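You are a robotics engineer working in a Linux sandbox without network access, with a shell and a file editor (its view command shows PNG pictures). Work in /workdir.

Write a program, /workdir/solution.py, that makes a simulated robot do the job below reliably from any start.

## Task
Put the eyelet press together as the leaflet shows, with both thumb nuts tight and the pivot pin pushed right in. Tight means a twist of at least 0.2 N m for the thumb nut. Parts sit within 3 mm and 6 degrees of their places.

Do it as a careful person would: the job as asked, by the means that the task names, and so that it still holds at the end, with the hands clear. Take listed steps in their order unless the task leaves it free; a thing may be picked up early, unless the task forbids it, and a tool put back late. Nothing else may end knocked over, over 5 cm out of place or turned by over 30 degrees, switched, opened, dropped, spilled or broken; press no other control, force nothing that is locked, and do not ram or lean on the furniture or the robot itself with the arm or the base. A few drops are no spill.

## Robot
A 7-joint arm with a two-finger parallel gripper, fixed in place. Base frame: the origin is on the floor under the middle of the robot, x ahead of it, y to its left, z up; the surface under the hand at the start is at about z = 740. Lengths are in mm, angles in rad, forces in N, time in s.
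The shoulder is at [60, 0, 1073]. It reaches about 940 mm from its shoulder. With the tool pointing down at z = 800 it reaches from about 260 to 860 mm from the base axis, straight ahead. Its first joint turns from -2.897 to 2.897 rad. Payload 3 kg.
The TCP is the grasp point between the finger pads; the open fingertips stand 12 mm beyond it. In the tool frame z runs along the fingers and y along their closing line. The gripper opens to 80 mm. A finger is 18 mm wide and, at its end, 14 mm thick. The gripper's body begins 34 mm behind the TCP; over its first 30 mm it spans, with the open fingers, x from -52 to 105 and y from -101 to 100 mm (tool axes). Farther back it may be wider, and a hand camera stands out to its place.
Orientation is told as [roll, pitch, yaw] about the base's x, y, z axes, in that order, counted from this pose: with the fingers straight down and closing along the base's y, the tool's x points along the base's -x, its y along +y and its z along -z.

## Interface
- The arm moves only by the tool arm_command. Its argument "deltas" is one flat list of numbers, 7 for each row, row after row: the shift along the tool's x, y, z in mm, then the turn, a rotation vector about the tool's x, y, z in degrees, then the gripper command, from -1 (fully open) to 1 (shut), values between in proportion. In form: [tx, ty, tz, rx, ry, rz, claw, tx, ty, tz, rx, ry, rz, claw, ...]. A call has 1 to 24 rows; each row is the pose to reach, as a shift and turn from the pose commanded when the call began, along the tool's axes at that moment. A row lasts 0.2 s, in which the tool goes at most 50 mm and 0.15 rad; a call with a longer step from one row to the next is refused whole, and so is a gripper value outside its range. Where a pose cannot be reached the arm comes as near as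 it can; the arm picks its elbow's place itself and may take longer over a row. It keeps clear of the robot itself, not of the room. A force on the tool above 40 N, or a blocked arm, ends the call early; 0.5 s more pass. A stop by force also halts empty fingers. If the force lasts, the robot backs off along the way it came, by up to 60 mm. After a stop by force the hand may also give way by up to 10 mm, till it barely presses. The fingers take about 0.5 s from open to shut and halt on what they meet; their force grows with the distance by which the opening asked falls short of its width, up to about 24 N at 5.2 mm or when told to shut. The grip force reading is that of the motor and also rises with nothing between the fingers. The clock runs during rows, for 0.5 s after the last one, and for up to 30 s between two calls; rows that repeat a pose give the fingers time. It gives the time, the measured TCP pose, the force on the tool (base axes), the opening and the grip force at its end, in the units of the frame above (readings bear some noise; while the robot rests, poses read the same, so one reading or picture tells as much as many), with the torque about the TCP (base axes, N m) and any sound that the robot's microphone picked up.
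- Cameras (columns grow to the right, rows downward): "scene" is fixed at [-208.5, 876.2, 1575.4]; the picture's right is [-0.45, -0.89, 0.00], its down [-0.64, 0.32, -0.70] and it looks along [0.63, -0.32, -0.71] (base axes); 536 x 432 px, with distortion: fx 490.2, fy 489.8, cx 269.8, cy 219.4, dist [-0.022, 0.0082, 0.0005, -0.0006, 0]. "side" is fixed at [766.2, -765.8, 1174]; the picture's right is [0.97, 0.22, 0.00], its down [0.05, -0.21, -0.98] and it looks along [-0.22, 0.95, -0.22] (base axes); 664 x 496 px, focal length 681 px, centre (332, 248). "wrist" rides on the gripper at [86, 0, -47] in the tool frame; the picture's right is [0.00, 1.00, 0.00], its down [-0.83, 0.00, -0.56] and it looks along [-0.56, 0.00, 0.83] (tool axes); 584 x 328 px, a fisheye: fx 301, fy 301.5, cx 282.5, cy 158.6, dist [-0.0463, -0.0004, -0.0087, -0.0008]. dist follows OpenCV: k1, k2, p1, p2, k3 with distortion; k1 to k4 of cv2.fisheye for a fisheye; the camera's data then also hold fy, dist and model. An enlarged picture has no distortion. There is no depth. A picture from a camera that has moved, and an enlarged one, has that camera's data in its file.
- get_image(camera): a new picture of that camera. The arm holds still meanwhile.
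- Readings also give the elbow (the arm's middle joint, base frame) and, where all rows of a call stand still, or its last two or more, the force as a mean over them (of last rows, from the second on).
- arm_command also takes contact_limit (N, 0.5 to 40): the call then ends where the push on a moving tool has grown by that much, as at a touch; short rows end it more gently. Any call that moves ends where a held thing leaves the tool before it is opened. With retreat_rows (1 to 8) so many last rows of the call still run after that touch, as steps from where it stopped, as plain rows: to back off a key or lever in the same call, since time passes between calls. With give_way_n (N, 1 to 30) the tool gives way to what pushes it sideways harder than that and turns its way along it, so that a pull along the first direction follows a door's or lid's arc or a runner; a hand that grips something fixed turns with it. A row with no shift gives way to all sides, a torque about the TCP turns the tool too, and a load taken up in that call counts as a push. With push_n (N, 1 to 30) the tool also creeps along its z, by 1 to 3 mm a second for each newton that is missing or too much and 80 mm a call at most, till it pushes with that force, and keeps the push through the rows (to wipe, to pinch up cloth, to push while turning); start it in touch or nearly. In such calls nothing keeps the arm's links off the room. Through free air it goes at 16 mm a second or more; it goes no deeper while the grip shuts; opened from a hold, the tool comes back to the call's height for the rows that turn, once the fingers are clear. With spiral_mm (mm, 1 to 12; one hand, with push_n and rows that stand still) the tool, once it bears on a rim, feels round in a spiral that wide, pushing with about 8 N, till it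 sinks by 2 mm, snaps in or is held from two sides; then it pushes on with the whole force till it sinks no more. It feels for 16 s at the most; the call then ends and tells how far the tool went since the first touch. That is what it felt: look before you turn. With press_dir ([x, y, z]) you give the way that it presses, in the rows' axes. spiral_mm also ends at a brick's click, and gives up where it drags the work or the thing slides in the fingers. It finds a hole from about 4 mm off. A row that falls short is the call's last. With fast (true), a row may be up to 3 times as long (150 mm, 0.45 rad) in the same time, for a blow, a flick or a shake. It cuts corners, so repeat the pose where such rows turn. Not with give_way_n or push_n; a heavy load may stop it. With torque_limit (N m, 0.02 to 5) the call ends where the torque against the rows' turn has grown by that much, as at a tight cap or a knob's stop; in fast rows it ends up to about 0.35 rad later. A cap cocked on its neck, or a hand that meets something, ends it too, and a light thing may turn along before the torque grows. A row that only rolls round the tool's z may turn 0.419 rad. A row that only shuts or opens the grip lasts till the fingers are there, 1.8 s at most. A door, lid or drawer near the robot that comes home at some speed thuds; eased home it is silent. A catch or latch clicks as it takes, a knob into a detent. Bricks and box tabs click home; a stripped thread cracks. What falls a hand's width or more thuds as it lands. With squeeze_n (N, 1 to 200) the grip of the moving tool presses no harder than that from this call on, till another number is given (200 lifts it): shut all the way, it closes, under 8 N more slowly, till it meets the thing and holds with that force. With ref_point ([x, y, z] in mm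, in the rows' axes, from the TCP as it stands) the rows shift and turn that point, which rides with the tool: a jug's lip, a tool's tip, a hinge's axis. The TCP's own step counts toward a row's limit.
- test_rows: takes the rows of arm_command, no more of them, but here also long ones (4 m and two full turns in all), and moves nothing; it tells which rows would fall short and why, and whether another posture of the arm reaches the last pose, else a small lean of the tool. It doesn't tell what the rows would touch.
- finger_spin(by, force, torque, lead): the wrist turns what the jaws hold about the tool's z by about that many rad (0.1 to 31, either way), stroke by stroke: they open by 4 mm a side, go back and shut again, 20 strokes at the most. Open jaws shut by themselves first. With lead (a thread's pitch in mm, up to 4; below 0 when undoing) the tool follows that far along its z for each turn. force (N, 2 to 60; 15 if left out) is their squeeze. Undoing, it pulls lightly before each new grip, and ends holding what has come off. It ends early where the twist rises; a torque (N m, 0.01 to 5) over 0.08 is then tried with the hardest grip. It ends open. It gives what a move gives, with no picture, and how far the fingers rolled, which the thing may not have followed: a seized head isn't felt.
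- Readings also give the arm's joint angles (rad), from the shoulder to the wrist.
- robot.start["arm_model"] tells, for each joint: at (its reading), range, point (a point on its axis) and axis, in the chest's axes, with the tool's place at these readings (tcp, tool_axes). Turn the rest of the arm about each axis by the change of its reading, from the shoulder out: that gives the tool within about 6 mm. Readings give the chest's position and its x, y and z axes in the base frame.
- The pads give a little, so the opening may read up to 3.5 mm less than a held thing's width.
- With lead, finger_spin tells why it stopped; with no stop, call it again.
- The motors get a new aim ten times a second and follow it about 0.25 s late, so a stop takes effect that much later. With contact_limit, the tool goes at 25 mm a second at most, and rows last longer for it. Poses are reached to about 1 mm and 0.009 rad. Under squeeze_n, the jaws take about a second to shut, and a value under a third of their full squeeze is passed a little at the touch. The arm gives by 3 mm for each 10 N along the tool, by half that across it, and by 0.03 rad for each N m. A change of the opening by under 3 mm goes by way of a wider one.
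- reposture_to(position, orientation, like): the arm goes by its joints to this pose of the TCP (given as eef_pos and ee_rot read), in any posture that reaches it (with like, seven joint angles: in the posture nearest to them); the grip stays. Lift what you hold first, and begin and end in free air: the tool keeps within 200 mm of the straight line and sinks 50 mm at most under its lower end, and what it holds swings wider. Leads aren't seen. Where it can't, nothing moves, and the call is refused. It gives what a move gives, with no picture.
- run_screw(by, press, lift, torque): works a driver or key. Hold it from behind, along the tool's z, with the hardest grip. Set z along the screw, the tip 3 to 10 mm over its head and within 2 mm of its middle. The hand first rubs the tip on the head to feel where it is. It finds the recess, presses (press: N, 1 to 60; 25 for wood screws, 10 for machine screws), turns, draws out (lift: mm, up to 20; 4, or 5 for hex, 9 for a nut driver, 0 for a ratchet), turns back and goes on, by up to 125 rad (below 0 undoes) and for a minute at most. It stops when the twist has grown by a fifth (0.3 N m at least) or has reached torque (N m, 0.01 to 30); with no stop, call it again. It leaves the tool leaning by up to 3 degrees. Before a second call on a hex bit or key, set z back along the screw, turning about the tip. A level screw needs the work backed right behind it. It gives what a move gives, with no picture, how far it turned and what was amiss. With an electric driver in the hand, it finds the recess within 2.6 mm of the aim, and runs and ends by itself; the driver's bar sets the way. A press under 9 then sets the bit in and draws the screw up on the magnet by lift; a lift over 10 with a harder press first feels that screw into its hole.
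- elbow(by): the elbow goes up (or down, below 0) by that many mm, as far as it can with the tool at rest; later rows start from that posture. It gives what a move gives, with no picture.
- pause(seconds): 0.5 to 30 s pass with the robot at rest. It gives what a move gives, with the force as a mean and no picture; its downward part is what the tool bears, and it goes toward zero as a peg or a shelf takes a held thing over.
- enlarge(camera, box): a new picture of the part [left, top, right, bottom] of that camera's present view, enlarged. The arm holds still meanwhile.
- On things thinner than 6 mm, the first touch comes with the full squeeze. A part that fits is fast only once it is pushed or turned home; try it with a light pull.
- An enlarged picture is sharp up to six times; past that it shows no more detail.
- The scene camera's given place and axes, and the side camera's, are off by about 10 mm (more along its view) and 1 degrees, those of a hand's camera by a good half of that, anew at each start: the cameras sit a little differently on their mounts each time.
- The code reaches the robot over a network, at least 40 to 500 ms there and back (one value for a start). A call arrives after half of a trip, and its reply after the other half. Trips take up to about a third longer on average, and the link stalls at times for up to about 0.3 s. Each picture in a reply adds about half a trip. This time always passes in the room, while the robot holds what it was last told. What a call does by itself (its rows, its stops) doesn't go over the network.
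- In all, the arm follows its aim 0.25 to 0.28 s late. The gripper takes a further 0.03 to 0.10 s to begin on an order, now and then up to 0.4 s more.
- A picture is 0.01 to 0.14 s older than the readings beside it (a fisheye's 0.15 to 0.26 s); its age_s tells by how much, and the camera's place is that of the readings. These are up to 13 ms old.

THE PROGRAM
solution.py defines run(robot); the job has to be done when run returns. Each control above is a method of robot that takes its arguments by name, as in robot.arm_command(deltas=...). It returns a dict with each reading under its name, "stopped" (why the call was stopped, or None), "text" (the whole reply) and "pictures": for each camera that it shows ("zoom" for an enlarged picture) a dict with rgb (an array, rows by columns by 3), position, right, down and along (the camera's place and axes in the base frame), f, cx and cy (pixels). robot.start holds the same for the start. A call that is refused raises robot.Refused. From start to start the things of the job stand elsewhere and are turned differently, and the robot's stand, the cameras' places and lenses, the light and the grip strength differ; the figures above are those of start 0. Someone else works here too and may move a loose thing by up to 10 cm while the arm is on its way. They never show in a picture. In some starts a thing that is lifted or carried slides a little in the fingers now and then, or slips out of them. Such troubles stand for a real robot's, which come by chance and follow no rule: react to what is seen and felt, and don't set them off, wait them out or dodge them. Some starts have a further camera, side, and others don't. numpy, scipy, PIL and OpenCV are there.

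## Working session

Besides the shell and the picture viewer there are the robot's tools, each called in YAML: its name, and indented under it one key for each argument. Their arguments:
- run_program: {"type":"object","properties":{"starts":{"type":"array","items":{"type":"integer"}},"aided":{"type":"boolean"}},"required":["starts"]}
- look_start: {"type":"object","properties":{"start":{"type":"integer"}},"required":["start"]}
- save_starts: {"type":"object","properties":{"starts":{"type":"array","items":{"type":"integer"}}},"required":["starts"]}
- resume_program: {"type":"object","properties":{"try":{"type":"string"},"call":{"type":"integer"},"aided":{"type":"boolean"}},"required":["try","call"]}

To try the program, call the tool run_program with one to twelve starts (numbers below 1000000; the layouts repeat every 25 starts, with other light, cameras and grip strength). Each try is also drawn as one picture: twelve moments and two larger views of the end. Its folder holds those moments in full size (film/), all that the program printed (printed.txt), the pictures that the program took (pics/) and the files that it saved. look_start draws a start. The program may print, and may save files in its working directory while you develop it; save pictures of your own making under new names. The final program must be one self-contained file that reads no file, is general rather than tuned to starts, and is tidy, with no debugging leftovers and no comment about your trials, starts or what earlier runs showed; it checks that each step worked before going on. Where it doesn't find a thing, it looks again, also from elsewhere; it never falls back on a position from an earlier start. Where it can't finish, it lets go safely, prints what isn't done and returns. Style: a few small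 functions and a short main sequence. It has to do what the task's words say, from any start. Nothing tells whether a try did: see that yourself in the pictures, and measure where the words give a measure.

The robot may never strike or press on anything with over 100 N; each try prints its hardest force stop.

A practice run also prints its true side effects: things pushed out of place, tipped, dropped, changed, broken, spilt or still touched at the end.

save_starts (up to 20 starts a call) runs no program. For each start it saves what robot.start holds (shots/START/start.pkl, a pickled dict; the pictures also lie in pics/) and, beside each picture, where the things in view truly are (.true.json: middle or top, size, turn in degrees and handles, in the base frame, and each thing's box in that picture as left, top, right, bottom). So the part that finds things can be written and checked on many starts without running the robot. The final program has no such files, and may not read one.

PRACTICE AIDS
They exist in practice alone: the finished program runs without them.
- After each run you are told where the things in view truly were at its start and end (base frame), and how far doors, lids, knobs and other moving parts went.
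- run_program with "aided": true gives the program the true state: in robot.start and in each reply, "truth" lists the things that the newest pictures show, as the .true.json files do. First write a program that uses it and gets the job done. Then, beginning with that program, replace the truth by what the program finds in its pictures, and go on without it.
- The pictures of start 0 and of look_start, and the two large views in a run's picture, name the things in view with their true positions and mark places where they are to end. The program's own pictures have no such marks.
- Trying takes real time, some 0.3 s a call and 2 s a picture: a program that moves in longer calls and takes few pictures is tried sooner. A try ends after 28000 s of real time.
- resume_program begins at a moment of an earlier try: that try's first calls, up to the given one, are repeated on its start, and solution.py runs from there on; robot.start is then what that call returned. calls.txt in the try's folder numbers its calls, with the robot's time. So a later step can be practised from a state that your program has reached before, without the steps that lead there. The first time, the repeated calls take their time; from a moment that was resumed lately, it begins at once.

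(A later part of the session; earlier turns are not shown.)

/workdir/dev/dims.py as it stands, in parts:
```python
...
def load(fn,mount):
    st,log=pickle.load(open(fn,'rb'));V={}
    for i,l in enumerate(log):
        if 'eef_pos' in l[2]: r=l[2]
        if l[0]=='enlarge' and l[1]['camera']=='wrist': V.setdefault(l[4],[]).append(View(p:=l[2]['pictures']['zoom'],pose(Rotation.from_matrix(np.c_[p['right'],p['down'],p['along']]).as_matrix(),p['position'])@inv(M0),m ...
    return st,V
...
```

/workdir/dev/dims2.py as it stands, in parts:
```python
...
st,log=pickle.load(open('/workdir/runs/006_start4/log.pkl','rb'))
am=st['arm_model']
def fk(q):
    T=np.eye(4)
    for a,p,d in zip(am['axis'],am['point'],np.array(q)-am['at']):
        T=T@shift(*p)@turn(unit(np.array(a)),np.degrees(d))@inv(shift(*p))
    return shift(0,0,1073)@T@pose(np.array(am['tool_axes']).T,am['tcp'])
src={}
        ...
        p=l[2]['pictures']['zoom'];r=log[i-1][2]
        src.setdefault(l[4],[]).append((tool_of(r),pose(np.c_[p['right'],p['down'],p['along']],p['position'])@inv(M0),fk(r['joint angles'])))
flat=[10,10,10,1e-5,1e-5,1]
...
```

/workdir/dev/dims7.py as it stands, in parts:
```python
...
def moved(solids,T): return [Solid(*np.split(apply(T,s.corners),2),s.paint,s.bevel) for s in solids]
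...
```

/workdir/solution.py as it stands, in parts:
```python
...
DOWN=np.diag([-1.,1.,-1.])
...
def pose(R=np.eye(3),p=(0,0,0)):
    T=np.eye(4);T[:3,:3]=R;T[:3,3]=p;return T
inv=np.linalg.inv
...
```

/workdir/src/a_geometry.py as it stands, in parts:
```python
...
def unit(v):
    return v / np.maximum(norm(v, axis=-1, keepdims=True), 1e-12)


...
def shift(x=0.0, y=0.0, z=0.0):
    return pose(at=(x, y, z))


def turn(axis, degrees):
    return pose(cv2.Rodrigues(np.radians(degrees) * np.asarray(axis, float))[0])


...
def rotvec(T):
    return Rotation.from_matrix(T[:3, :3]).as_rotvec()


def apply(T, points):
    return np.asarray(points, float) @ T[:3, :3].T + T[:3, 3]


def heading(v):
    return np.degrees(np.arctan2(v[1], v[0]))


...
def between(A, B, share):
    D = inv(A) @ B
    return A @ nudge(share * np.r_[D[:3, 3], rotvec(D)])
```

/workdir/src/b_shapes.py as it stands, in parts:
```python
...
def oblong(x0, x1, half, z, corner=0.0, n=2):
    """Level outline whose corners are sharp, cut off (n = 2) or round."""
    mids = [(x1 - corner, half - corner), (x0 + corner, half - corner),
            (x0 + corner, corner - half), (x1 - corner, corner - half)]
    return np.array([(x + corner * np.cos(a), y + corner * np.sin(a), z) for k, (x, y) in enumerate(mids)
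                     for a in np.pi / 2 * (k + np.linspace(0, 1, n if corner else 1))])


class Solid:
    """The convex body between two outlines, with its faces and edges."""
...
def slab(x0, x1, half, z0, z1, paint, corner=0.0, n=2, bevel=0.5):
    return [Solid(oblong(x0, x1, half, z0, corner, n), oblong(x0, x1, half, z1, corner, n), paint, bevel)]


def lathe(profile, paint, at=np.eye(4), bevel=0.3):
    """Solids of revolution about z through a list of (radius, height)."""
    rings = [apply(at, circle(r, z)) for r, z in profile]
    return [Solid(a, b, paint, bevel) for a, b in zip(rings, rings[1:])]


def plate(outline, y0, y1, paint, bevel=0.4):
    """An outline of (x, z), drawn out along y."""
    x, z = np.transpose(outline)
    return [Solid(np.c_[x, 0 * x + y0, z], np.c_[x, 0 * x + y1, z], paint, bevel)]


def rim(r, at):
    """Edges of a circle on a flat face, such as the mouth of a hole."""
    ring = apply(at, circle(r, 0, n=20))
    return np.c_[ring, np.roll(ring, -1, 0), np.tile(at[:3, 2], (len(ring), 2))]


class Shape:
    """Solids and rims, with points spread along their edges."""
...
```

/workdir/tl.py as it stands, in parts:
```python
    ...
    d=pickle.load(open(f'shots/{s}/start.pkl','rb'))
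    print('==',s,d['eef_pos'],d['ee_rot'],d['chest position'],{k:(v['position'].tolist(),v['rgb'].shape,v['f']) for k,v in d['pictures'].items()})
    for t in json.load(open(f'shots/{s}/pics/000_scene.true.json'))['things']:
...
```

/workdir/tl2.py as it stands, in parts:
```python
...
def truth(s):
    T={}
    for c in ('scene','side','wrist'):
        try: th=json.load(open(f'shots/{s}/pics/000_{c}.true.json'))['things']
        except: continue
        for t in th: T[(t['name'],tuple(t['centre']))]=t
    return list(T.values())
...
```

View /workdir/m.png

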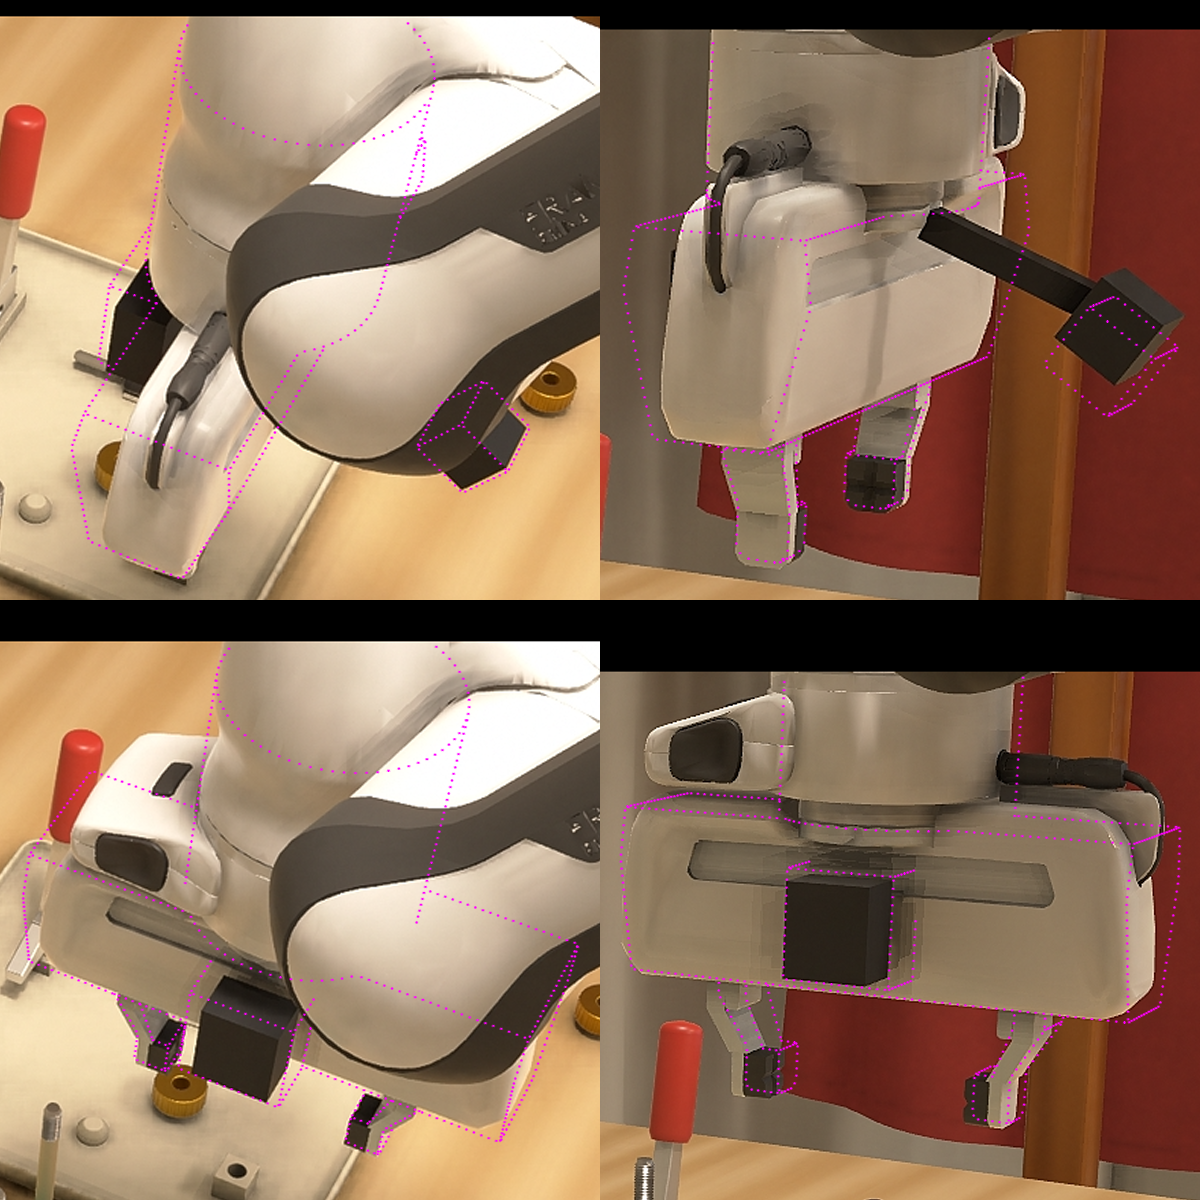

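View /workdir/m2.png

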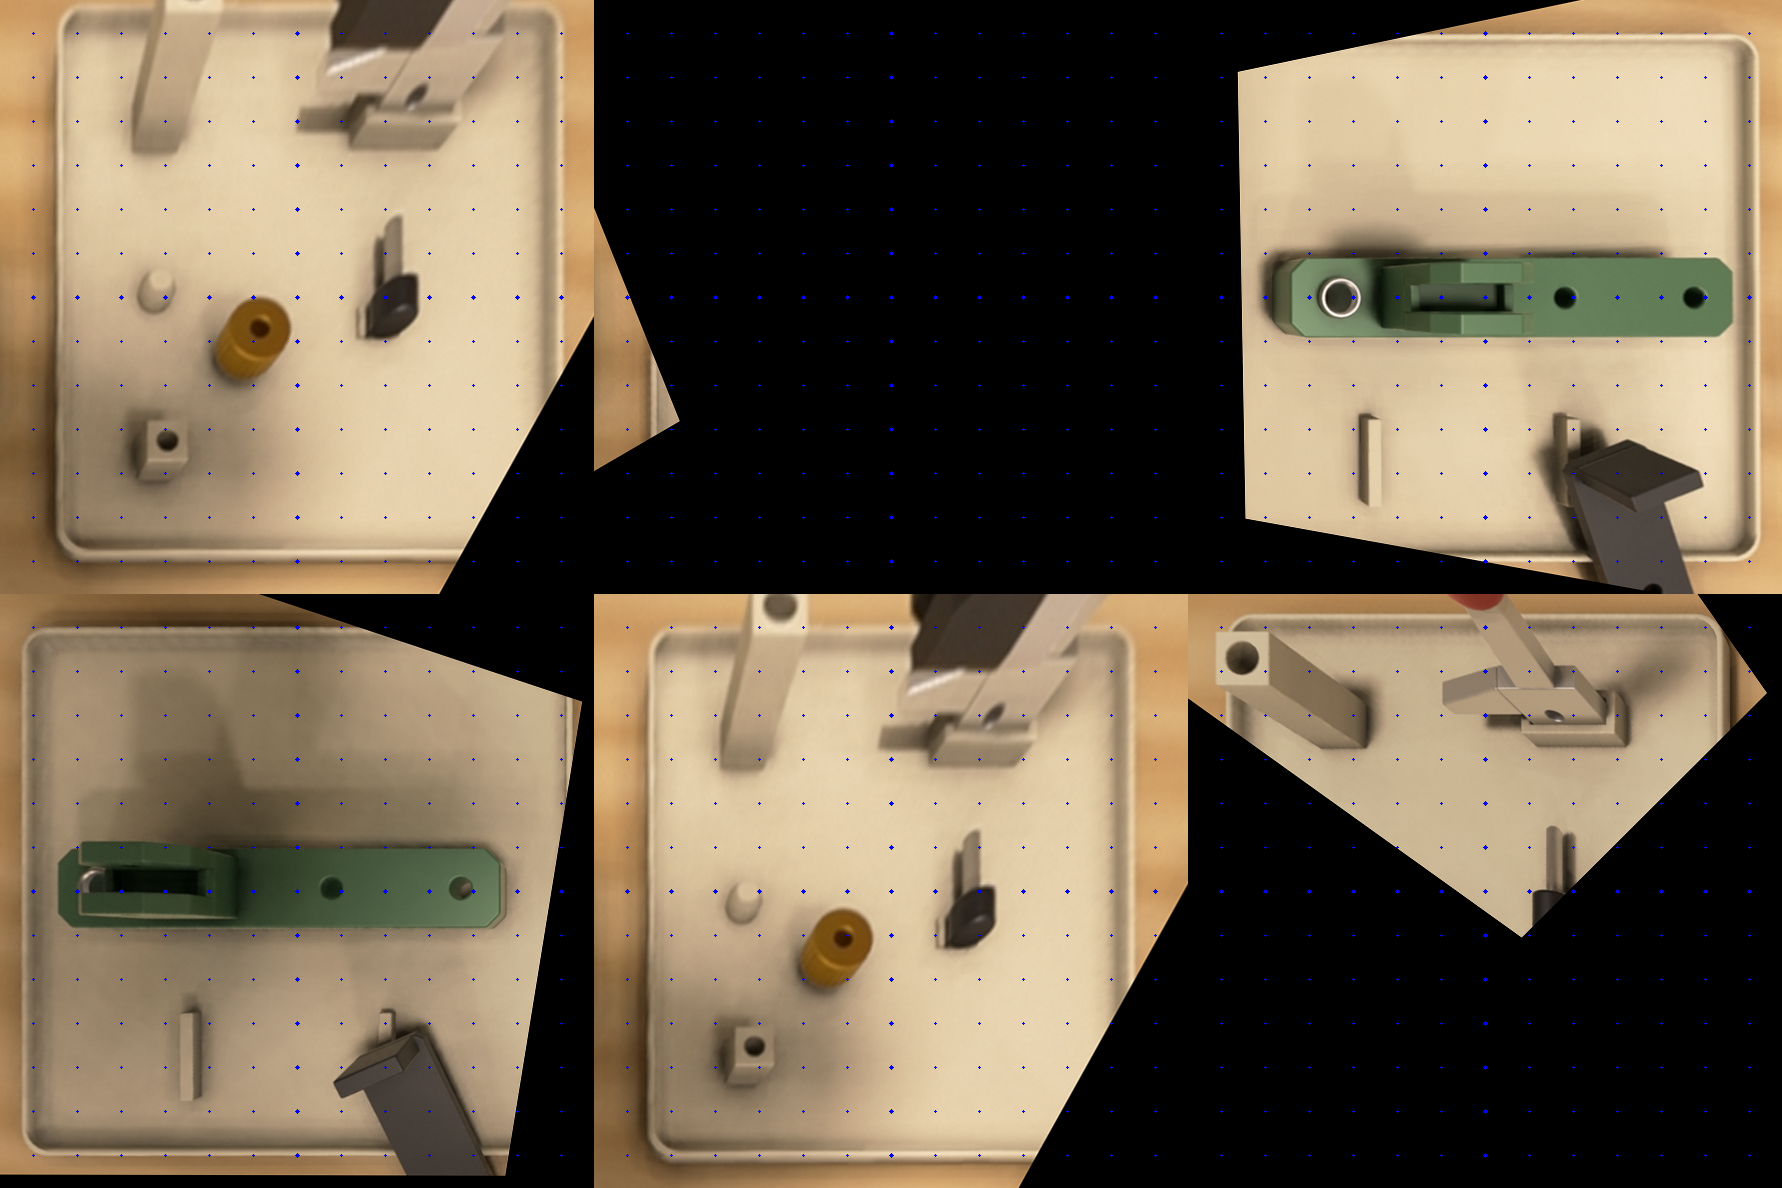

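```bash
cd /workdir
python3 - <<'E'
import json,numpy as np
c=json.load(open('/workdir/runs/003_start15/pics/001_zoom.json'))
def ray(u,v): return np.array(c['right'])*(u/1.2-c['cx'])/c['f']+np.array(c['down'])*(v/1.2-c['cy'])/c['f']+np.array(c['along'])
o=np.array(c['position'])
def lev(u,v,z=740): r=ray(u,v);return o+r*(z-o[2])/r[2]
bl,br,ft=lev(100,320),lev(420,510),lev(541,404);d=(br-bl)/np.linalg.norm(br-bl)
def top(u,v,b): r=ray(u,v);return o+r*((b-o)@d)/(r@d)
tl,tr=top(180,23,bl),top(548,185,br)
print(bl,br,ft,np.linalg.norm(br-bl),np.degrees(np.arctan2(d[1],d[0])),tl-bl,tr-br,np.linalg.norm(tr-br),np.linalg.norm(ft-br),lev(237,442,799))
E
python3 - <<'E'
s=open('/workdir/src/b_shapes.py').read()
s=s.replace('''def rim(r, at):''','''def moved(solids, T):
    return [Solid(*np.split(apply(T, s.corners), 2), s.paint, s.bevel) for s in solids]


def rim(r, at):''')
open('/workdir/src/b_shapes.py','w').write(s)
E
cat > src/c_models.py <<'E'

# ---------------------------------------------------------------- the parts, the trays and the hand

STUDS, BOSS, PIVOT = (31.5, 86.5), -65.5, (-39.2, 60.5)
FLOOR, STUD_TOP, PITCH = 4.0, 123.2, 1.25
MOUNT = pose(np.c_[Y, unit(np.array([-0.827, 0, -0.5622])), unit(np.array([-0.5622, 0, 0.827]))], (85.8, 0, -46.5))


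def base_shape():
    studs = [s for x in STUDS for s in lathe([(3.9, 17), (3.9, STUD_TOP - 1), (3, STUD_TOP)], "steel", shift(x))]
    return Shape(slab(-107.5, 107.5, 42.5, 1, 17, "green", 14, 6, 1.0) + studs
                 + lathe([(17, 17), (15.1, 33.8)], "green", shift(BOSS)), [rim(4.2, shift(BOSS, 0, 33.8))], 2.5)


def head_shape():
    cheek = [(-56.5, 51.2), (-16.5, 51.2), (-16.5, 62.2), (-27.5, 72), (-49.5, 72), (-56.5, 64)]
    solids = (slab(-94.5, 94.5, 17, 0, 25.8, "green", 6.2) + slab(-56.5, -16.5, 13, 25.8, 51.2, "green")
              + plate(cheek, 5.3, 13, "green") + plate(cheek, -13, -5.3, "green")
              + lathe([(8.7, 25.8), (8.2, 30)], "steel", shift(-74.5)))
    bores = [rim(3.15, shift(PIVOT[0], 13 * s, PIVOT[1]) @ turn(X, -90 * s)) for s in (-1, 1)]
    return Shape(solids, bores + [rim(4.4, shift(x, 0, 25.8)) for x in (22.5, 77.5)] + [rim(7, shift(-74.5, 0, 30))])


def lever_shape():
    handle = lathe([(8.8, 43), (10.3, 46), (10.3, 95.5), (9.3, 97.6), (7, 98.7)], "red", HANDLE)
    solids = (slab(-13.1, 18.8, 4.95, 0, 30, "steel") + handle
              + plate([(-13.1, 14), (-13.1, 30), (-42.6, 20.8), (-42.6, 14)], -4.55, 4.55, "steel")
              + plate([(-3.6, 30), (11, 30), (19.4, 80), (6.8, 80)], -4, 4, "steel"))
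    return Shape(solids, [rim(3.6, shift(0, 4.95 * s, 13.2) @ turn(X, -90 * s)) for s in (-1, 1)])


def tray_shape(half, fittings):
    walls = [s for side in (0, 180) for s in moved(
        moved(slab(6 - half, half - 6, 1.7, 0, 12, "cream"), shift(0, 118.3))
        + slab(half - 3.4, half, 114, 0, 12, "cream"), turn(Z, side))]
    blocks = [s for x, y, a, b, top in fittings for s in moved(slab(-a, a, b, FLOOR, top, "cream"), shift(x, y))]
    return Shape(slab(2 - half, half - 2, 118, 0, FLOOR, "cream", 5) + walls + blocks, spacing=4)


def hand_shape(opening, whole=True):
    """The fingers and, if whole, the gripper's body with its cameras and the wrist."""
    knuckle = oblong(-10.5, 10.5, 6, -26) + 20.5 * Y
    finger = (plate([(-9, -6), (9, -6), (9, 9), (6, 12), (-6, 12), (-9, 9)], 0, 14, "black")
              + [Solid(oblong(-9, 9, 3.5, -6) + 10.5 * Y, knuckle, "white"), Solid(knuckle, knuckle - 9 * Z, "white")])
    solids = [s for side in (0, 180) for s in moved(finger, turn(Z, side) @ shift(0, opening / 2))]
    if whole:
        solids += (plate([(-19, -34), (19, -34), (30, -100), (-30, -100)], -102, 102, "white")
                   + slab(-52, -24, 21, -86, -43, "black") + moved(slab(-16, 16, 16, -28, 0, "black"), MOUNT)
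                   + plate([(25, -92), (85, -58), (92, -70), (32, -104)], -8, 8, "black")
                   + slab(-48, 48, 48, -270, -100, "white", 28) + slab(-30, 30, 90, -150, -100, "white"))
    return Shape(solids, spacing=5)


HANDLE = shift(3.7, 0, 30) @ turn(Y, 10.7)
NUT = Shape(lathe([(12.95, 4.7), (12.95, 16.1)], "brass", bevel=0.6) + lathe([(8, 0), (8, 4.7)], "brass"),
            [rim(4.5, shift(z=16.1))], 1)
SHAPES = {
    "base": base_shape(),
    "head": head_shape(),
    "column": Shape(slab(-44.5, 44.5, 17, 0, 55, "green", 5.1), [rim(4.45, shift(x, 0, 55)) for x in (-27.5, 27.5)]),
    "gauge": Shape(slab(-71.1, 71.1, 17, 0, 6, "black", 3.4) + slab(-71.1, -64.2, 14, 6, 33.5, "black"),
                   [rim(4.5, shift(x, 0, 6)) for x in (-1, 54)]),
    "lever": lever_shape(),
    "nut 1": NUT,
    "nut 2": NUT,
    "ram": Shape(lathe([(13, 0), (13, 11)], "black", bevel=0.8)
                 + lathe([(3.2, -65), (6, -56.5), (6, 0)], "steel"), spacing=1.5),
    "pin": Shape(lathe([(7.95, 0), (7.95, 15.8)], "black", bevel=1.2)
                 + lathe([(1.8, -30.1), (3, -28.5), (3, 0)], "steel"), spacing=1),
    "die": Shape(lathe([(9.95, 12.1), (9.95, 25)], "steel", bevel=0.8) + lathe([(3, 0), (4, 1.5), (4, 12.1)], "steel"),
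                 [rim(7.5, shift(z=25)), rim(2.05, shift(z=29))], 1),
    "spring": Shape(lathe([(11.65, 0), (11.65, 21.6)], "steel", bevel=1.0), [rim(9.5, shift(z=21.6))], 1),
    "narrow tray": tray_shape(110, [(-65, 75, 10.5, 10.5, 44), (-65, -75, 9, 9, 20), (-65, 0, 7, 7, 12),
                                    (43, 82.5, 20, 1.5, 12), (43, 67.5, 20, 1.5, 12), (36, -13, 9.5, 7, 6.5)]),
    "wide tray": tray_shape(125, [(-50, -75, 3, 20, 12), (40, -75, 3, 20, 12)]),
}

E
cat > src/f_arm.py <<'E'

# ---------------------------------------------------------------- the arm

class Trouble(Exception):
    """A step did not work."""


class Arm:
    """Moves the tool and keeps track of the pose that was commanded."""

    def __init__(self, robot):
        self.robot, self.reading, self.claw = robot, robot.start, -1.0
        self.aim = self.tool
        model = robot.start["arm_model"]
        self.zero, self.limits = np.array(model["at"]), np.array(model["range"]).T
        self.axes, self.pivots = unit(np.array(model["axis"])), np.array(model["point"])
        self.chest = pose(np.transpose(robot.start["chest axes"]), robot.start["chest position"])
        self.flange = pose(Rotation.from_matrix(np.transpose(model["tool_axes"])).as_matrix(), model["tcp"])
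        self.shoulder = apply(self.chest, self.pivots[0])

    @property
    def tool(self):
        return pose(Rotation.from_euler("xyz", self.reading["ee_rot"]).as_matrix(), self.reading["eef_pos"]) @ DOWN

    @property
    def joints(self):
        return np.array(self.reading["joint angles"])

    @property
    def opening(self):
        return self.reading["grip_width"]

    @property
    def force(self):
        return np.array(self.reading["wrist_force"])

    def forward(self, q):
        """Tool poses and Jacobians for rows of joint angles."""
        R, p = np.tile(self.chest[:3, :3], (len(q), 1, 1)), np.tile(self.chest[:3, 3], (len(q), 1))
        axes, pivots = [], []
        for axis, pivot, a in zip(self.axes, self.pivots, (q - self.zero).T[:, :, None, None]):
            axes.append(R @ axis)
            pivots.append(R @ pivot + p)
            K = np.cross(np.eye(3), axis)
            R = R @ (np.eye(3) + np.sin(a) * K + (1 - np.cos(a)) * (K @ K))
            p = pivots[-1] - R @ pivot
        T = np.tile(np.eye(4), (len(q), 1, 1))
        T[:, :3, :3], T[:, :3, 3] = R, p
        T = T @ self.flange
        return T, np.concatenate([np.cross(axes, T[:, :3, 3] - pivots) / 300, axes], 2).transpose(1, 2, 0)

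    def postures(self, tools, like=None):
        """Elbow-up joint angles for each tool pose, well inside the joints' ranges; NaN where there are none."""
        tools = np.array(tools)
        if like is None:
            out = np.arctan2(*(tools[:, :2, 3] - 200 * tools[:, :2, 2] - self.shoulder[:2]).T[::-1])
            yaw = np.arctan2(-tools[:, 1, 0] - tools[:, 0, 1], tools[:, 1, 1] - tools[:, 0, 0])
            middle = self.limits[:, 6].mean()
            like = np.tile([0, 0.4, 0, 1.7, 0, 0.9, 0], (len(tools), 1))
            like[:, 0], like[:, 6] = out, (out - yaw - middle + np.pi) % (2 * np.pi) - np.pi + middle
        q = np.broadcast_to(like, (len(tools), 7)).copy()
        low, high = self.limits + [[0.1], [-0.1]]
        low[3] = 0.62
        for k in range(40):
            T, J = self.forward(q)
            twist = Rotation.from_matrix(tools[:, :3, :3] @ T[:, :3, :3].transpose(0, 2, 1)).as_rotvec()
            error = np.c_[(tools[:, :3, 3] - T[:, :3, 3]) / 300, twist]
            ease = np.zeros_like(q)
            ease[:, 2] = -0.4 * q[:, 2] * (k < 28)
            rest = error[..., None] - J @ ease[..., None]
            Jt = J.transpose(0, 2, 1)
            step = ease + (Jt @ np.linalg.solve(J @ Jt + 1e-3 * np.eye(6), rest))[..., 0]
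            q = np.clip(q + step / np.maximum(1, norm(step, axis=1, keepdims=True) / 0.5), low, high)
        q[norm(error, axis=1) > 1e-3] = np.nan
        return q

    def swing(self, T, q):
        """Goes by the joints."""
        orientation = Rotation.from_matrix((T @ DOWN)[:3, :3]).as_euler("xyz")
        self.reading = self.robot.reposture_to(position=T[:3, 3].tolist(), orientation=orientation.tolist(),
                                               like=q.tolist())
        self.note(T)

    def note(self, T):
        short = self.reading["stopped"] or "out of reach" in self.reading["text"]
        self.aim = self.tool if short else T
        return not short

    def rows(self, poses, **options):
        """Runs through the poses; tells whether it got to the last."""
        for k in range(0, len(poses), 24):
            steps = [inv(self.aim) @ T for T in poses[k:k + 24]]
            deltas = [float(v) for D in steps for v in (*D[:3, 3], *np.degrees(rotvec(D)), self.claw)]
            self.reading = self.robot.arm_command(deltas=deltas, **options)
            if not self.note(poses[k:k + 24][-1]):
                return False
        return True

    def line(self, T, step=25.0, rest=0, **options):
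        """Goes straight to T, by so many mm a row."""
        D = inv(self.aim) @ T
        n = int(max(norm(D[:3, 3]) / step, norm(rotvec(D)) / 0.1)) + 1
        return self.rows([between(self.aim, T, (k + 1) / n) for k in range(n)] + [T] * rest, **options)

    def grip(self, opening, **options):
        self.claw = 1 - opening / 40
        self.rows([self.aim] * 2, **options)

E
cat > dev/collect.py <<'E'
import pickle,time
class Spy:
    def __init__(s,robot): s.r=robot;s.start=robot.start;s.Refused=robot.Refused;s.log=[];s.tag=''
    def __getattr__(s,n):
        def f(**k):
            t=time.time();r=getattr(s.r,n)(**k);s.log.append((n,k,r,time.time()-t,s.tag));return r
        return f
def fish(P,w):
    r=np.hypot(P[0],P[1]);th=np.arctan2(r,P[2]);k=w['dist']
    d=th*(1+k[0]*th**2+k[1]*th**4+k[2]*th**6+k[3]*th**8)/max(r,1e-9)
    return np.array([w['f']*P[0]*d+w['cx'],w['fy']*P[1]*d+w['cy']])
def run(robot):
    robot=Spy(robot);a=Arm(robot);w=robot.start['pictures']['wrist'];f=open('out.txt','w')
    tr={t['name']:t for t in robot.start['truth'][::-1]}
    def zoom(P,half):
        Pc=apply(inv(a.tool@MOUNT),P);u=fish(Pc,w);h=max(half/np.linalg.norm(Pc)*301,26)
        b=[max(0,u[0]-h),max(0,u[1]-h),min(584,u[0]+h),min(328,u[1]+h)]
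        try: robot.enlarge(camera='wrist',box=[int(x) for x in b])
        except robot.Refused as e: print(e,file=f)
    def go(T):
        q=a.postures([T])[0]
        if np.isnan(q[0]): print('no ik',file=f);return False
        t=a.reading['time_s'];a.swing(T,q);print(q.round(2),a.joints.round(2),(a.tool-T)[:3,3].round(1),round(a.reading['time_s']-t,1),round(robot.log[-1][3],1),file=f);return True
    try:
        s=robot.start['pictures']['scene'];c=s['position']+s['along']*(760-s['position'][2])/s['along'][2]
        azs=heading(c)+np.array([-38,-19,0,19,38])
        for az in azs:
            go(turn(Z,az)@shift(660,0,1100)@turn(Y,22)@DOWN);robot.tag='survey'
            robot.enlarge(camera='wrist',box=[118,0,446,328])
            for n in ('lower die','return spring'):
                if np.argmin(abs(azs-heading(tr[n]['centre'])))==list(azs).index(az): robot.tag=n;zoom(tr[n]['centre'],30)
        B=np.array(tr['press base']['centre']);B[2]=785
        for yaw,pitch in ((-90,5),(0,-15),(90,5)):
            R=turn(Z,heading(B)+yaw)@turn(Y,pitch)@DOWN
            go(shift(*B)@R@pose(MOUNT[:3,:3])@shift(z=-330 if pitch>0 else -380)@inv(MOUNT));a.rows([a.aim]);robot.tag='base';zoom(B,125)
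        robot.tag='fingers'
        robot.enlarge(camera='wrist',box=[95,208,215,328]);robot.enlarge(camera='wrist',box=[350,208,470,328])
        a.grip(24);robot.enlarge(camera='wrist',box=[182,128,382,328])
    finally: pickle.dump((robot.start,robot.log),open('log.pkl','wb'))
E
cat src/[a-f]_*.py dev/collect.py > solution.py; python3 - <<'E'
import pickle,time,types
exec(open('/workdir/solution.py').read())
a=Arm(types.SimpleNamespace(start=pickle.load(open('/workdir/shots/0/start.pkl','rb'))))
t=time.time();print(a.postures([turn(Z,az)@shift(660,0,1100)@turn(Y,22)@DOWN for az in (-80,0,80)]+[shift(919,0,760)@turn(Y,-l)@DOWN for l in (20,25,30,40)]).round(2),time.time()-t)
for k in range(25):
    s=pickle.load(open(f'/workdir/shots/{k}/start.pkl','rb'))['pictures']['scene'];c=s['position']+s['along']*(760-s['position'][2])/s['along'][2]
    import sys;sys.path.insert(0,'/workdir');from tl2 import truth
    az=[heading(t['centre'])-heading(c) for t in truth(k)];print(k,round(min(az)),round(max(az)),end=' | ')
E
```

```text
[287.69455193 926.21276366 740.        ] [592.83474796 627.61778221 740.        ] [726.497104   763.51258909 740.        ] 426.9303247403438 -44.378869256397245 [106.9318244  109.27577449 261.56763443] [105.49125919 107.80363204 262.14738425] 302.4421926833247 190.61223454814913 [430.85728369 665.74662804 799.        ]
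[[-1.48  0.66 -0.    0.99 -0.03  1.88 -0.08]
 [-0.    0.42 -0.    1.38 -0.    1.73  0.  ]
 [ 1.48  0.66  0.    0.99  0.03  1.88  0.08]
 [  nan   nan   nan   nan   nan   nan   nan]
 [-0.    1.38 -0.    0.78 -0.    0.55  0.  ]
 [-0.    1.33 -0.    0.91 -0.    0.38  0.  ]
 [-0.    1.32 -0.    1.03 -0.    0.1   0.  ]] 0.01782846450805664
0 -23 26 | 1 -36 26 | 2 -34 31 | 3 -45 26 | 4 -34 27 | 5 -22 24 | 6 -38 17 | 7 -45 17 | 8 -38 23 | 9 -39 5 | 10 -42 28 | 11 -31 31 | 12 -46 24 | 13 -34 27 | 14 -34 23 | 15 -34 20 | 16 -28 21 | 17 -21 26 | 18 -25 35 | 19 -25 34 | 20 -30 26 | 21 -34 15 | 22 -27 25 | 23 -30 34 | 24 -26 28 | 
```

run_program:
  starts: [0,1,2,3,4,5]
  aided: true

```text
start 0: the program ran to its end; ended at 24 s after 25 calls; force stops 0; side effects: none; picture: runs/009_start0/film.png
truly, at the start (base frame, mm): press base middle [486.0, 501.0, 801.0], turned -45.0 degrees; lower die middle [851.0, 345.0, 754.0], turned -43.0 degrees; edge gauge middle [339.0, 482.0, 765.0], turned 119.0 degrees; column block middle [197.0, 582.0, 767.0], turned 142.0 degrees; press head middle [347.0, 690.0, 780.0], turned -169.0 degrees; return spring middle [610.0, 552.0, 751.0], turned 115.0 degrees; press ram middle [496.0, 371.0, 750.0], turned 86.0 degrees; press lever middle [747.0, 367.0, 809.0], turned -45.0 degrees; pivot pin middle [697.0, 314.0, 752.0], turned -45.0 degrees; thumb nut middle [565.0, 361.0, 752.0], turned 126.0 degrees; thumb nut middle [622.0, 291.0, 752.0], turned -129.0 degrees; narrow cream tray middle [670.0, 338.0, 762.0], turned -45.0 degrees
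truly, at the end (base frame, mm): press base middle [486.0, 501.0, 801.0], turned -45.0 degrees; lower die middle [851.0, 345.0, 754.0], turned -43.0 degrees; edge gauge middle [339.0, 482.0, 765.0], turned 119.0 degrees; column block middle [197.0, 582.0, 767.0], turned 142.0 degrees; press head middle [347.0, 690.0, 780.0], turned -169.0 degrees; return spring middle [610.0, 552.0, 751.0], turned 115.0 degrees; press ram middle [496.0, 371.0, 750.0], turned 86.0 degrees; press lever middle [747.0, 367.0, 809.0], turned -45.0 degrees; pivot pin middle [697.0, 314.0, 752.0], turned -45.0 degrees; thumb nut middle [565.0, 361.0, 752.0], turned 126.0 degrees; thumb nut middle [622.0, 291.0, 752.0], turned -129.0 degrees; narrow cream tray middle [670.0, 338.0, 762.0], turned -45.0 degrees; wide cream tray middle [317.0, 692.0, 746.0], turned -45.0 degrees

start 1: the program ran to its end; ended at 25 s after 25 calls; force stops 0; side effects: none; picture: runs/009_start1/film.png
truly, at the start (base frame, mm): press base middle [557.0, 501.0, 801.0], turned -45.0 degrees; lower die middle [800.0, 289.0, 758.0], turned 148.0 degrees; edge gauge middle [229.0, 622.0, 765.0], turned 27.0 degrees; column block middle [678.0, 587.0, 767.0], turned -34.0 degrees; press head middle [359.0, 732.0, 780.0], turned -65.0 degrees; return spring middle [714.0, 347.0, 755.0], turned 2.0 degrees; press ram middle [437.0, 475.0, 749.0], turned 89.0 degrees; press lever middle [818.0, 367.0, 809.0], turned -45.0 degrees; pivot pin middle [768.0, 314.0, 752.0], turned -45.0 degrees; thumb nut middle [552.0, 146.0, 748.0], turned 126.0 degrees; thumb nut middle [731.0, 102.0, 748.0], turned 9.0 degrees
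truly, at the end (base frame, mm): press base middle [557.0, 501.0, 801.0], turned -45.0 degrees; lower die middle [800.0, 289.0, 758.0], turned 148.0 degrees; edge gauge middle [229.0, 620.0, 765.0], turned 28.0 degrees; column block middle [678.0, 587.0, 767.0], turned -34.0 degrees; press head middle [359.0, 732.0, 780.0], turned -65.0 degrees; return spring middle [714.0, 347.0, 755.0], turned 2.0 degrees; press ram middle [437.0, 475.0, 749.0], turned 89.0 degrees; press lever middle [818.0, 367.0, 809.0], turned -45.0 degrees; pivot pin middle [768.0, 314.0, 752.0], turned -45.0 degrees; thumb nut middle [552.0, 146.0, 748.0], turned 126.0 degrees; thumb nut middle [731.0, 102.0, 748.0], turned 9.0 degrees; narrow cream tray middle [741.0, 338.0, 762.0], turned -45.0 degrees

start 2: the program ran to its end; ended at 27 s after 25 calls; force stops 0; side effects: none; picture: runs/009_start2/film.png
truly, at the start (base frame, mm): press base middle [802.0, 16.0, 801.0], turned -167.0 degrees; lower die middle [652.0, -83.0, 758.0], turned 95.0 degrees; edge gauge middle [583.0, 408.0, 769.0], turned -120.0 degrees; column block middle [760.0, 374.0, 771.0], turned 65.0 degrees; press head middle [669.0, 359.0, 780.0], turned -97.0 degrees; return spring middle [847.0, -166.0, 751.0], turned -149.0 degrees; press ram middle [567.0, 128.0, 749.0], turned 67.0 degrees; press lever middle [738.0, -219.0, 809.0], turned -90.0 degrees; pivot pin middle [665.0, -221.0, 752.0], turned -90.0 degrees; thumb nut middle [530.0, -162.0, 748.0], turned -56.0 degrees; thumb nut middle [588.0, -340.0, 748.0], turned 22.0 degrees; narrow cream tray middle [663.0, -185.0, 762.0], turned -90.0 degrees
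truly, at the end (base frame, mm): press base middle [802.0, 16.0, 801.0], turned -167.0 degrees; lower die middle [652.0, -83.0, 758.0], turned 95.0 degrees; edge gauge middle [583.0, 408.0, 769.0], turned -120.0 degrees; column block middle [760.0, 374.0, 771.0], turned 65.0 degrees; press head middle [669.0, 359.0, 780.0], turned -97.0 degrees; return spring middle [847.0, -166.0, 751.0], turned -149.0 degrees; press ram middle [567.0, 128.0, 749.0], turned 67.0 degrees; press lever middle [738.0, -219.0, 809.0], turned -90.0 degrees; pivot pin middle [665.0, -221.0, 752.0], turned -90.0 degrees; thumb nut middle [530.0, -162.0, 748.0], turned -56.0 degrees; thumb nut middle [588.0, -340.0, 748.0], turned 22.0 degrees; narrow cream tray middle [663.0, -185.0, 762.0], turned -90.0 degrees

start 3: the program ran to its end; ended at 31 s after 24 calls; force stops 0; side effects: none; picture: runs/009_start3/film.png
truly, at the start (base frame, mm): press base middle [594.0, 50.0, 801.0], turned 97.0 degrees; lower die middle [532.0, -222.0, 754.0], turned -25.0 degrees; edge gauge middle [504.0, 373.0, 765.0], turned 10.0 degrees; column block middle [824.0, 35.0, 767.0], turned 14.0 degrees; press head middle [662.0, 323.0, 780.0], turned -91.0 degrees; return spring middle [611.0, -274.0, 755.0], turned 18.0 degrees; press ram middle [678.0, -9.0, 749.0], turned 133.0 degrees; press lever middle [741.0, -227.0, 809.0], turned -91.0 degrees; pivot pin middle [668.0, -227.0, 752.0], turned -91.0 degrees; thumb nut middle [613.0, -203.0, 752.0], turned 93.0 degrees; thumb nut middle [503.0, -346.0, 748.0], turned 103.0 degrees; narrow cream tray middle [667.0, -192.0, 762.0], turned -91.0 degrees
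truly, at the end (base frame, mm): press base middle [594.0, 50.0, 801.0], turned 97.0 degrees; lower die middle [532.0, -222.0, 754.0], turned -25.0 degrees; edge gauge middle [499.0, 382.0, 764.0], turned 1.0 degrees; column block middle [824.0, 35.0, 767.0], turned 14.0 degrees; press head middle [662.0, 323.0, 780.0], turned -91.0 degrees; return spring middle [611.0, -274.0, 755.0], turned 18.0 degrees; press ram middle [678.0, -9.0, 749.0], turned 133.0 degrees; press lever middle [741.0, -227.0, 809.0], turned -91.0 degrees; pivot pin middle [668.0, -227.0, 752.0], turned -91.0 degrees; thumb nut middle [613.0, -203.0, 752.0], turned 93.0 degrees; thumb nut middle [503.0, -346.0, 748.0], turned 103.0 degrees; narrow cream tray middle [667.0, -192.0, 762.0], turned -91.0 degrees

start 4: the program ran to its end; ended at 32 s after 25 calls; force stops 0; side effects: none; picture: runs/009_start4/film.png
truly, at the start (base frame, mm): press base middle [648.0, 10.0, 801.0], turned -90.0 degrees; lower die middle [509.0, -317.0, 754.0], turned -147.0 degrees; edge gauge middle [529.0, 186.0, 767.0], turned -147.0 degrees; column block middle [517.0, 7.0, 767.0], turned -78.0 degrees; press head middle [650.0, 279.0, 780.0], turned -81.0 degrees; return spring middle [763.0, 85.0, 751.0], turned -7.0 degrees; press ram middle [655.0, -391.0, 749.0], turned 54.0 degrees; press lever middle [738.0, -270.0, 809.0], turned -90.0 degrees; pivot pin middle [665.0, -271.0, 752.0], turned -90.0 degrees; thumb nut middle [634.0, -208.0, 752.0], turned -8.0 degrees; thumb nut middle [469.0, -368.0, 748.0], turned -56.0 degrees
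truly, at the end (base frame, mm): press base middle [648.0, 10.0, 801.0], turned -90.0 degrees; lower die middle [509.0, -317.0, 754.0], turned -147.0 degrees; edge gauge middle [529.0, 186.0, 767.0], turned -147.0 degrees; column block middle [517.0, 7.0, 767.0], turned -78.0 degrees; press head middle [650.0, 279.0, 780.0], turned -81.0 degrees; return spring middle [763.0, 85.0, 751.0], turned -7.0 degrees; press ram middle [655.0, -391.0, 749.0], turned 54.0 degrees; press lever middle [738.0, -270.0, 809.0], turned -90.0 degrees; pivot pin middle [665.0, -271.0, 752.0], turned -90.0 degrees; thumb nut middle [634.0, -208.0, 752.0], turned -8.0 degrees; thumb nut middle [469.0, -368.0, 748.0], turned -56.0 degrees; narrow cream tray middle [663.0, -235.0, 762.0], turned -90.0 degrees; wide cream tray middle [650.0, 279.0, 746.0], turned -81.0 degrees

start 5: the program ran to its end; ended at 27 s after 25 calls; force stops 0; side effects: none; picture: runs/009_start5/film.png
truly, at the start (base frame, mm): press base middle [561.0, 576.0, 801.0], turned -150.0 degrees; lower die middle [720.0, 328.0, 758.0], turned -105.0 degrees; edge gauge middle [218.0, 603.0, 766.0], turned 150.0 degrees; column block middle [332.0, 775.0, 771.0], turned -65.0 degrees; press head middle [267.0, 753.0, 780.0], turned -51.0 degrees; return spring middle [438.0, 422.0, 751.0], turned -76.0 degrees; press ram middle [465.0, 322.0, 749.0], turned -66.0 degrees; press lever middle [712.0, 402.0, 809.0], turned -45.0 degrees; pivot pin middle [662.0, 349.0, 752.0], turned -45.0 degrees; thumb nut middle [540.0, 245.0, 748.0], turned 157.0 degrees; thumb nut middle [655.0, 293.0, 752.0], turned -43.0 degrees; narrow cream tray middle [635.0, 373.0, 762.0], turned -45.0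 degrees
truly, at the end (base frame, mm): press base middle [561.0, 576.0, 801.0], turned -150.0 degrees; lower die middle [720.0, 328.0, 758.0], turned -105.0 degrees; edge gauge middle [218.0, 603.0, 766.0], turned 150.0 degrees; column block middle [332.0, 775.0, 771.0], turned -65.0 degrees; press head middle [267.0, 753.0, 780.0], turned -51.0 degrees; return spring middle [438.0, 422.0, 751.0], turned -76.0 degrees; press ram middle [465.0, 322.0, 749.0], turned -66.0 degrees; press lever middle [712.0, 402.0, 809.0], turned -45.0 degrees; pivot pin middle [662.0, 349.0, 752.0], turned -45.0 degrees; thumb nut middle [540.0, 245.0, 748.0], turned 157.0 degrees; thumb nut middle [655.0, 293.0, 752.0], turned -43.0 degrees; narrow cream tray middle [635.0, 373.0, 762.0], turned -45.0 degrees
```

```bash
cd /workdir; ls runs; cat runs/*9_start0/out.txt; ls -l --time-style=full-iso runs/*/log.pkl | tail -6
```

```text
003_start15
004_start15
005_start4
006_start4
007_start4
008_start4
009_start0
009_start1
009_start2
009_start3
009_start4
009_start5
[0.14 0.42 0.   1.37 0.   1.74 0.01] [ 0.15  0.42 -0.02  1.37  0.01  1.74  0.01] [-0.3 -0.5  0.1] 2.5 2.9
[0.5  0.44 0.   1.33 0.01 1.75 0.04] [0.49 0.44 0.02 1.34 0.01 1.75 0.05] [-0.4  0.6  0. ] 1.7 2.5
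[0.86 0.5  0.   1.25 0.02 1.78 0.06] [0.83 0.49 0.03 1.26 0.01 1.77 0.07] [-0.9  0.4 -0.5] 2.0 1.2
[1.2  0.57 0.   1.13 0.03 1.82 0.08] [1.18 0.57 0.04 1.13 0.01 1.82 0.09] [-0.4  0.6 -0.1] 1.9 1.6
[1.54 0.68 0.   0.95 0.03 1.89 0.08] [1.51 0.68 0.04 0.96 0.01 1.89 0.1 ] [-0.8 -0.3  0.3] 1.7 2.5
[0.96 0.4  0.   1.66 0.1  1.07 1.69] [0.96 0.4  0.01 1.66 0.1  1.07 1.69] [ 0.  -0.1  0.3] 3.2 2.3
[ 0.9  -0.27 -0.    2.62 -0.05  0.53  0.13] [ 0.87 -0.27  0.03  2.62 -0.04  0.53  0.13] [-0.4 -0.4  0.4] 3.2 2.1
[ 0.77  0.37 -0.    1.7  -0.1   1.07 -1.56] [ 0.77  0.37  0.    1.7  -0.1   1.07 -1.56] [-0.3  0.3 -0.2] 3.3 2.1
-rw-r--r-- 1 agent agent 15630786 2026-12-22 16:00:17.593765500 +0000 runs/009_start0/log.pkl
-rw-r--r-- 1 agent agent 15628602 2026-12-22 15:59:51.877764415 +0000 runs/009_start1/log.pkl
-rw-r--r-- 1 agent agent 15629647 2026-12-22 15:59:42.577764023 +0000 runs/009_start2/log.pkl
-rw-r--r-- 1 agent agent 15625909 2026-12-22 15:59:51.121764383 +0000 runs/009_start3/log.pkl
-rw-r--r-- 1 agent agent 15630372 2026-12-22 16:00:24.001765770 +0000 runs/009_start4/log.pkl
-rw-r--r-- 1 agent agent 15629000 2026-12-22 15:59:35.153763710 +0000 runs/009_start5/log.pkl
```

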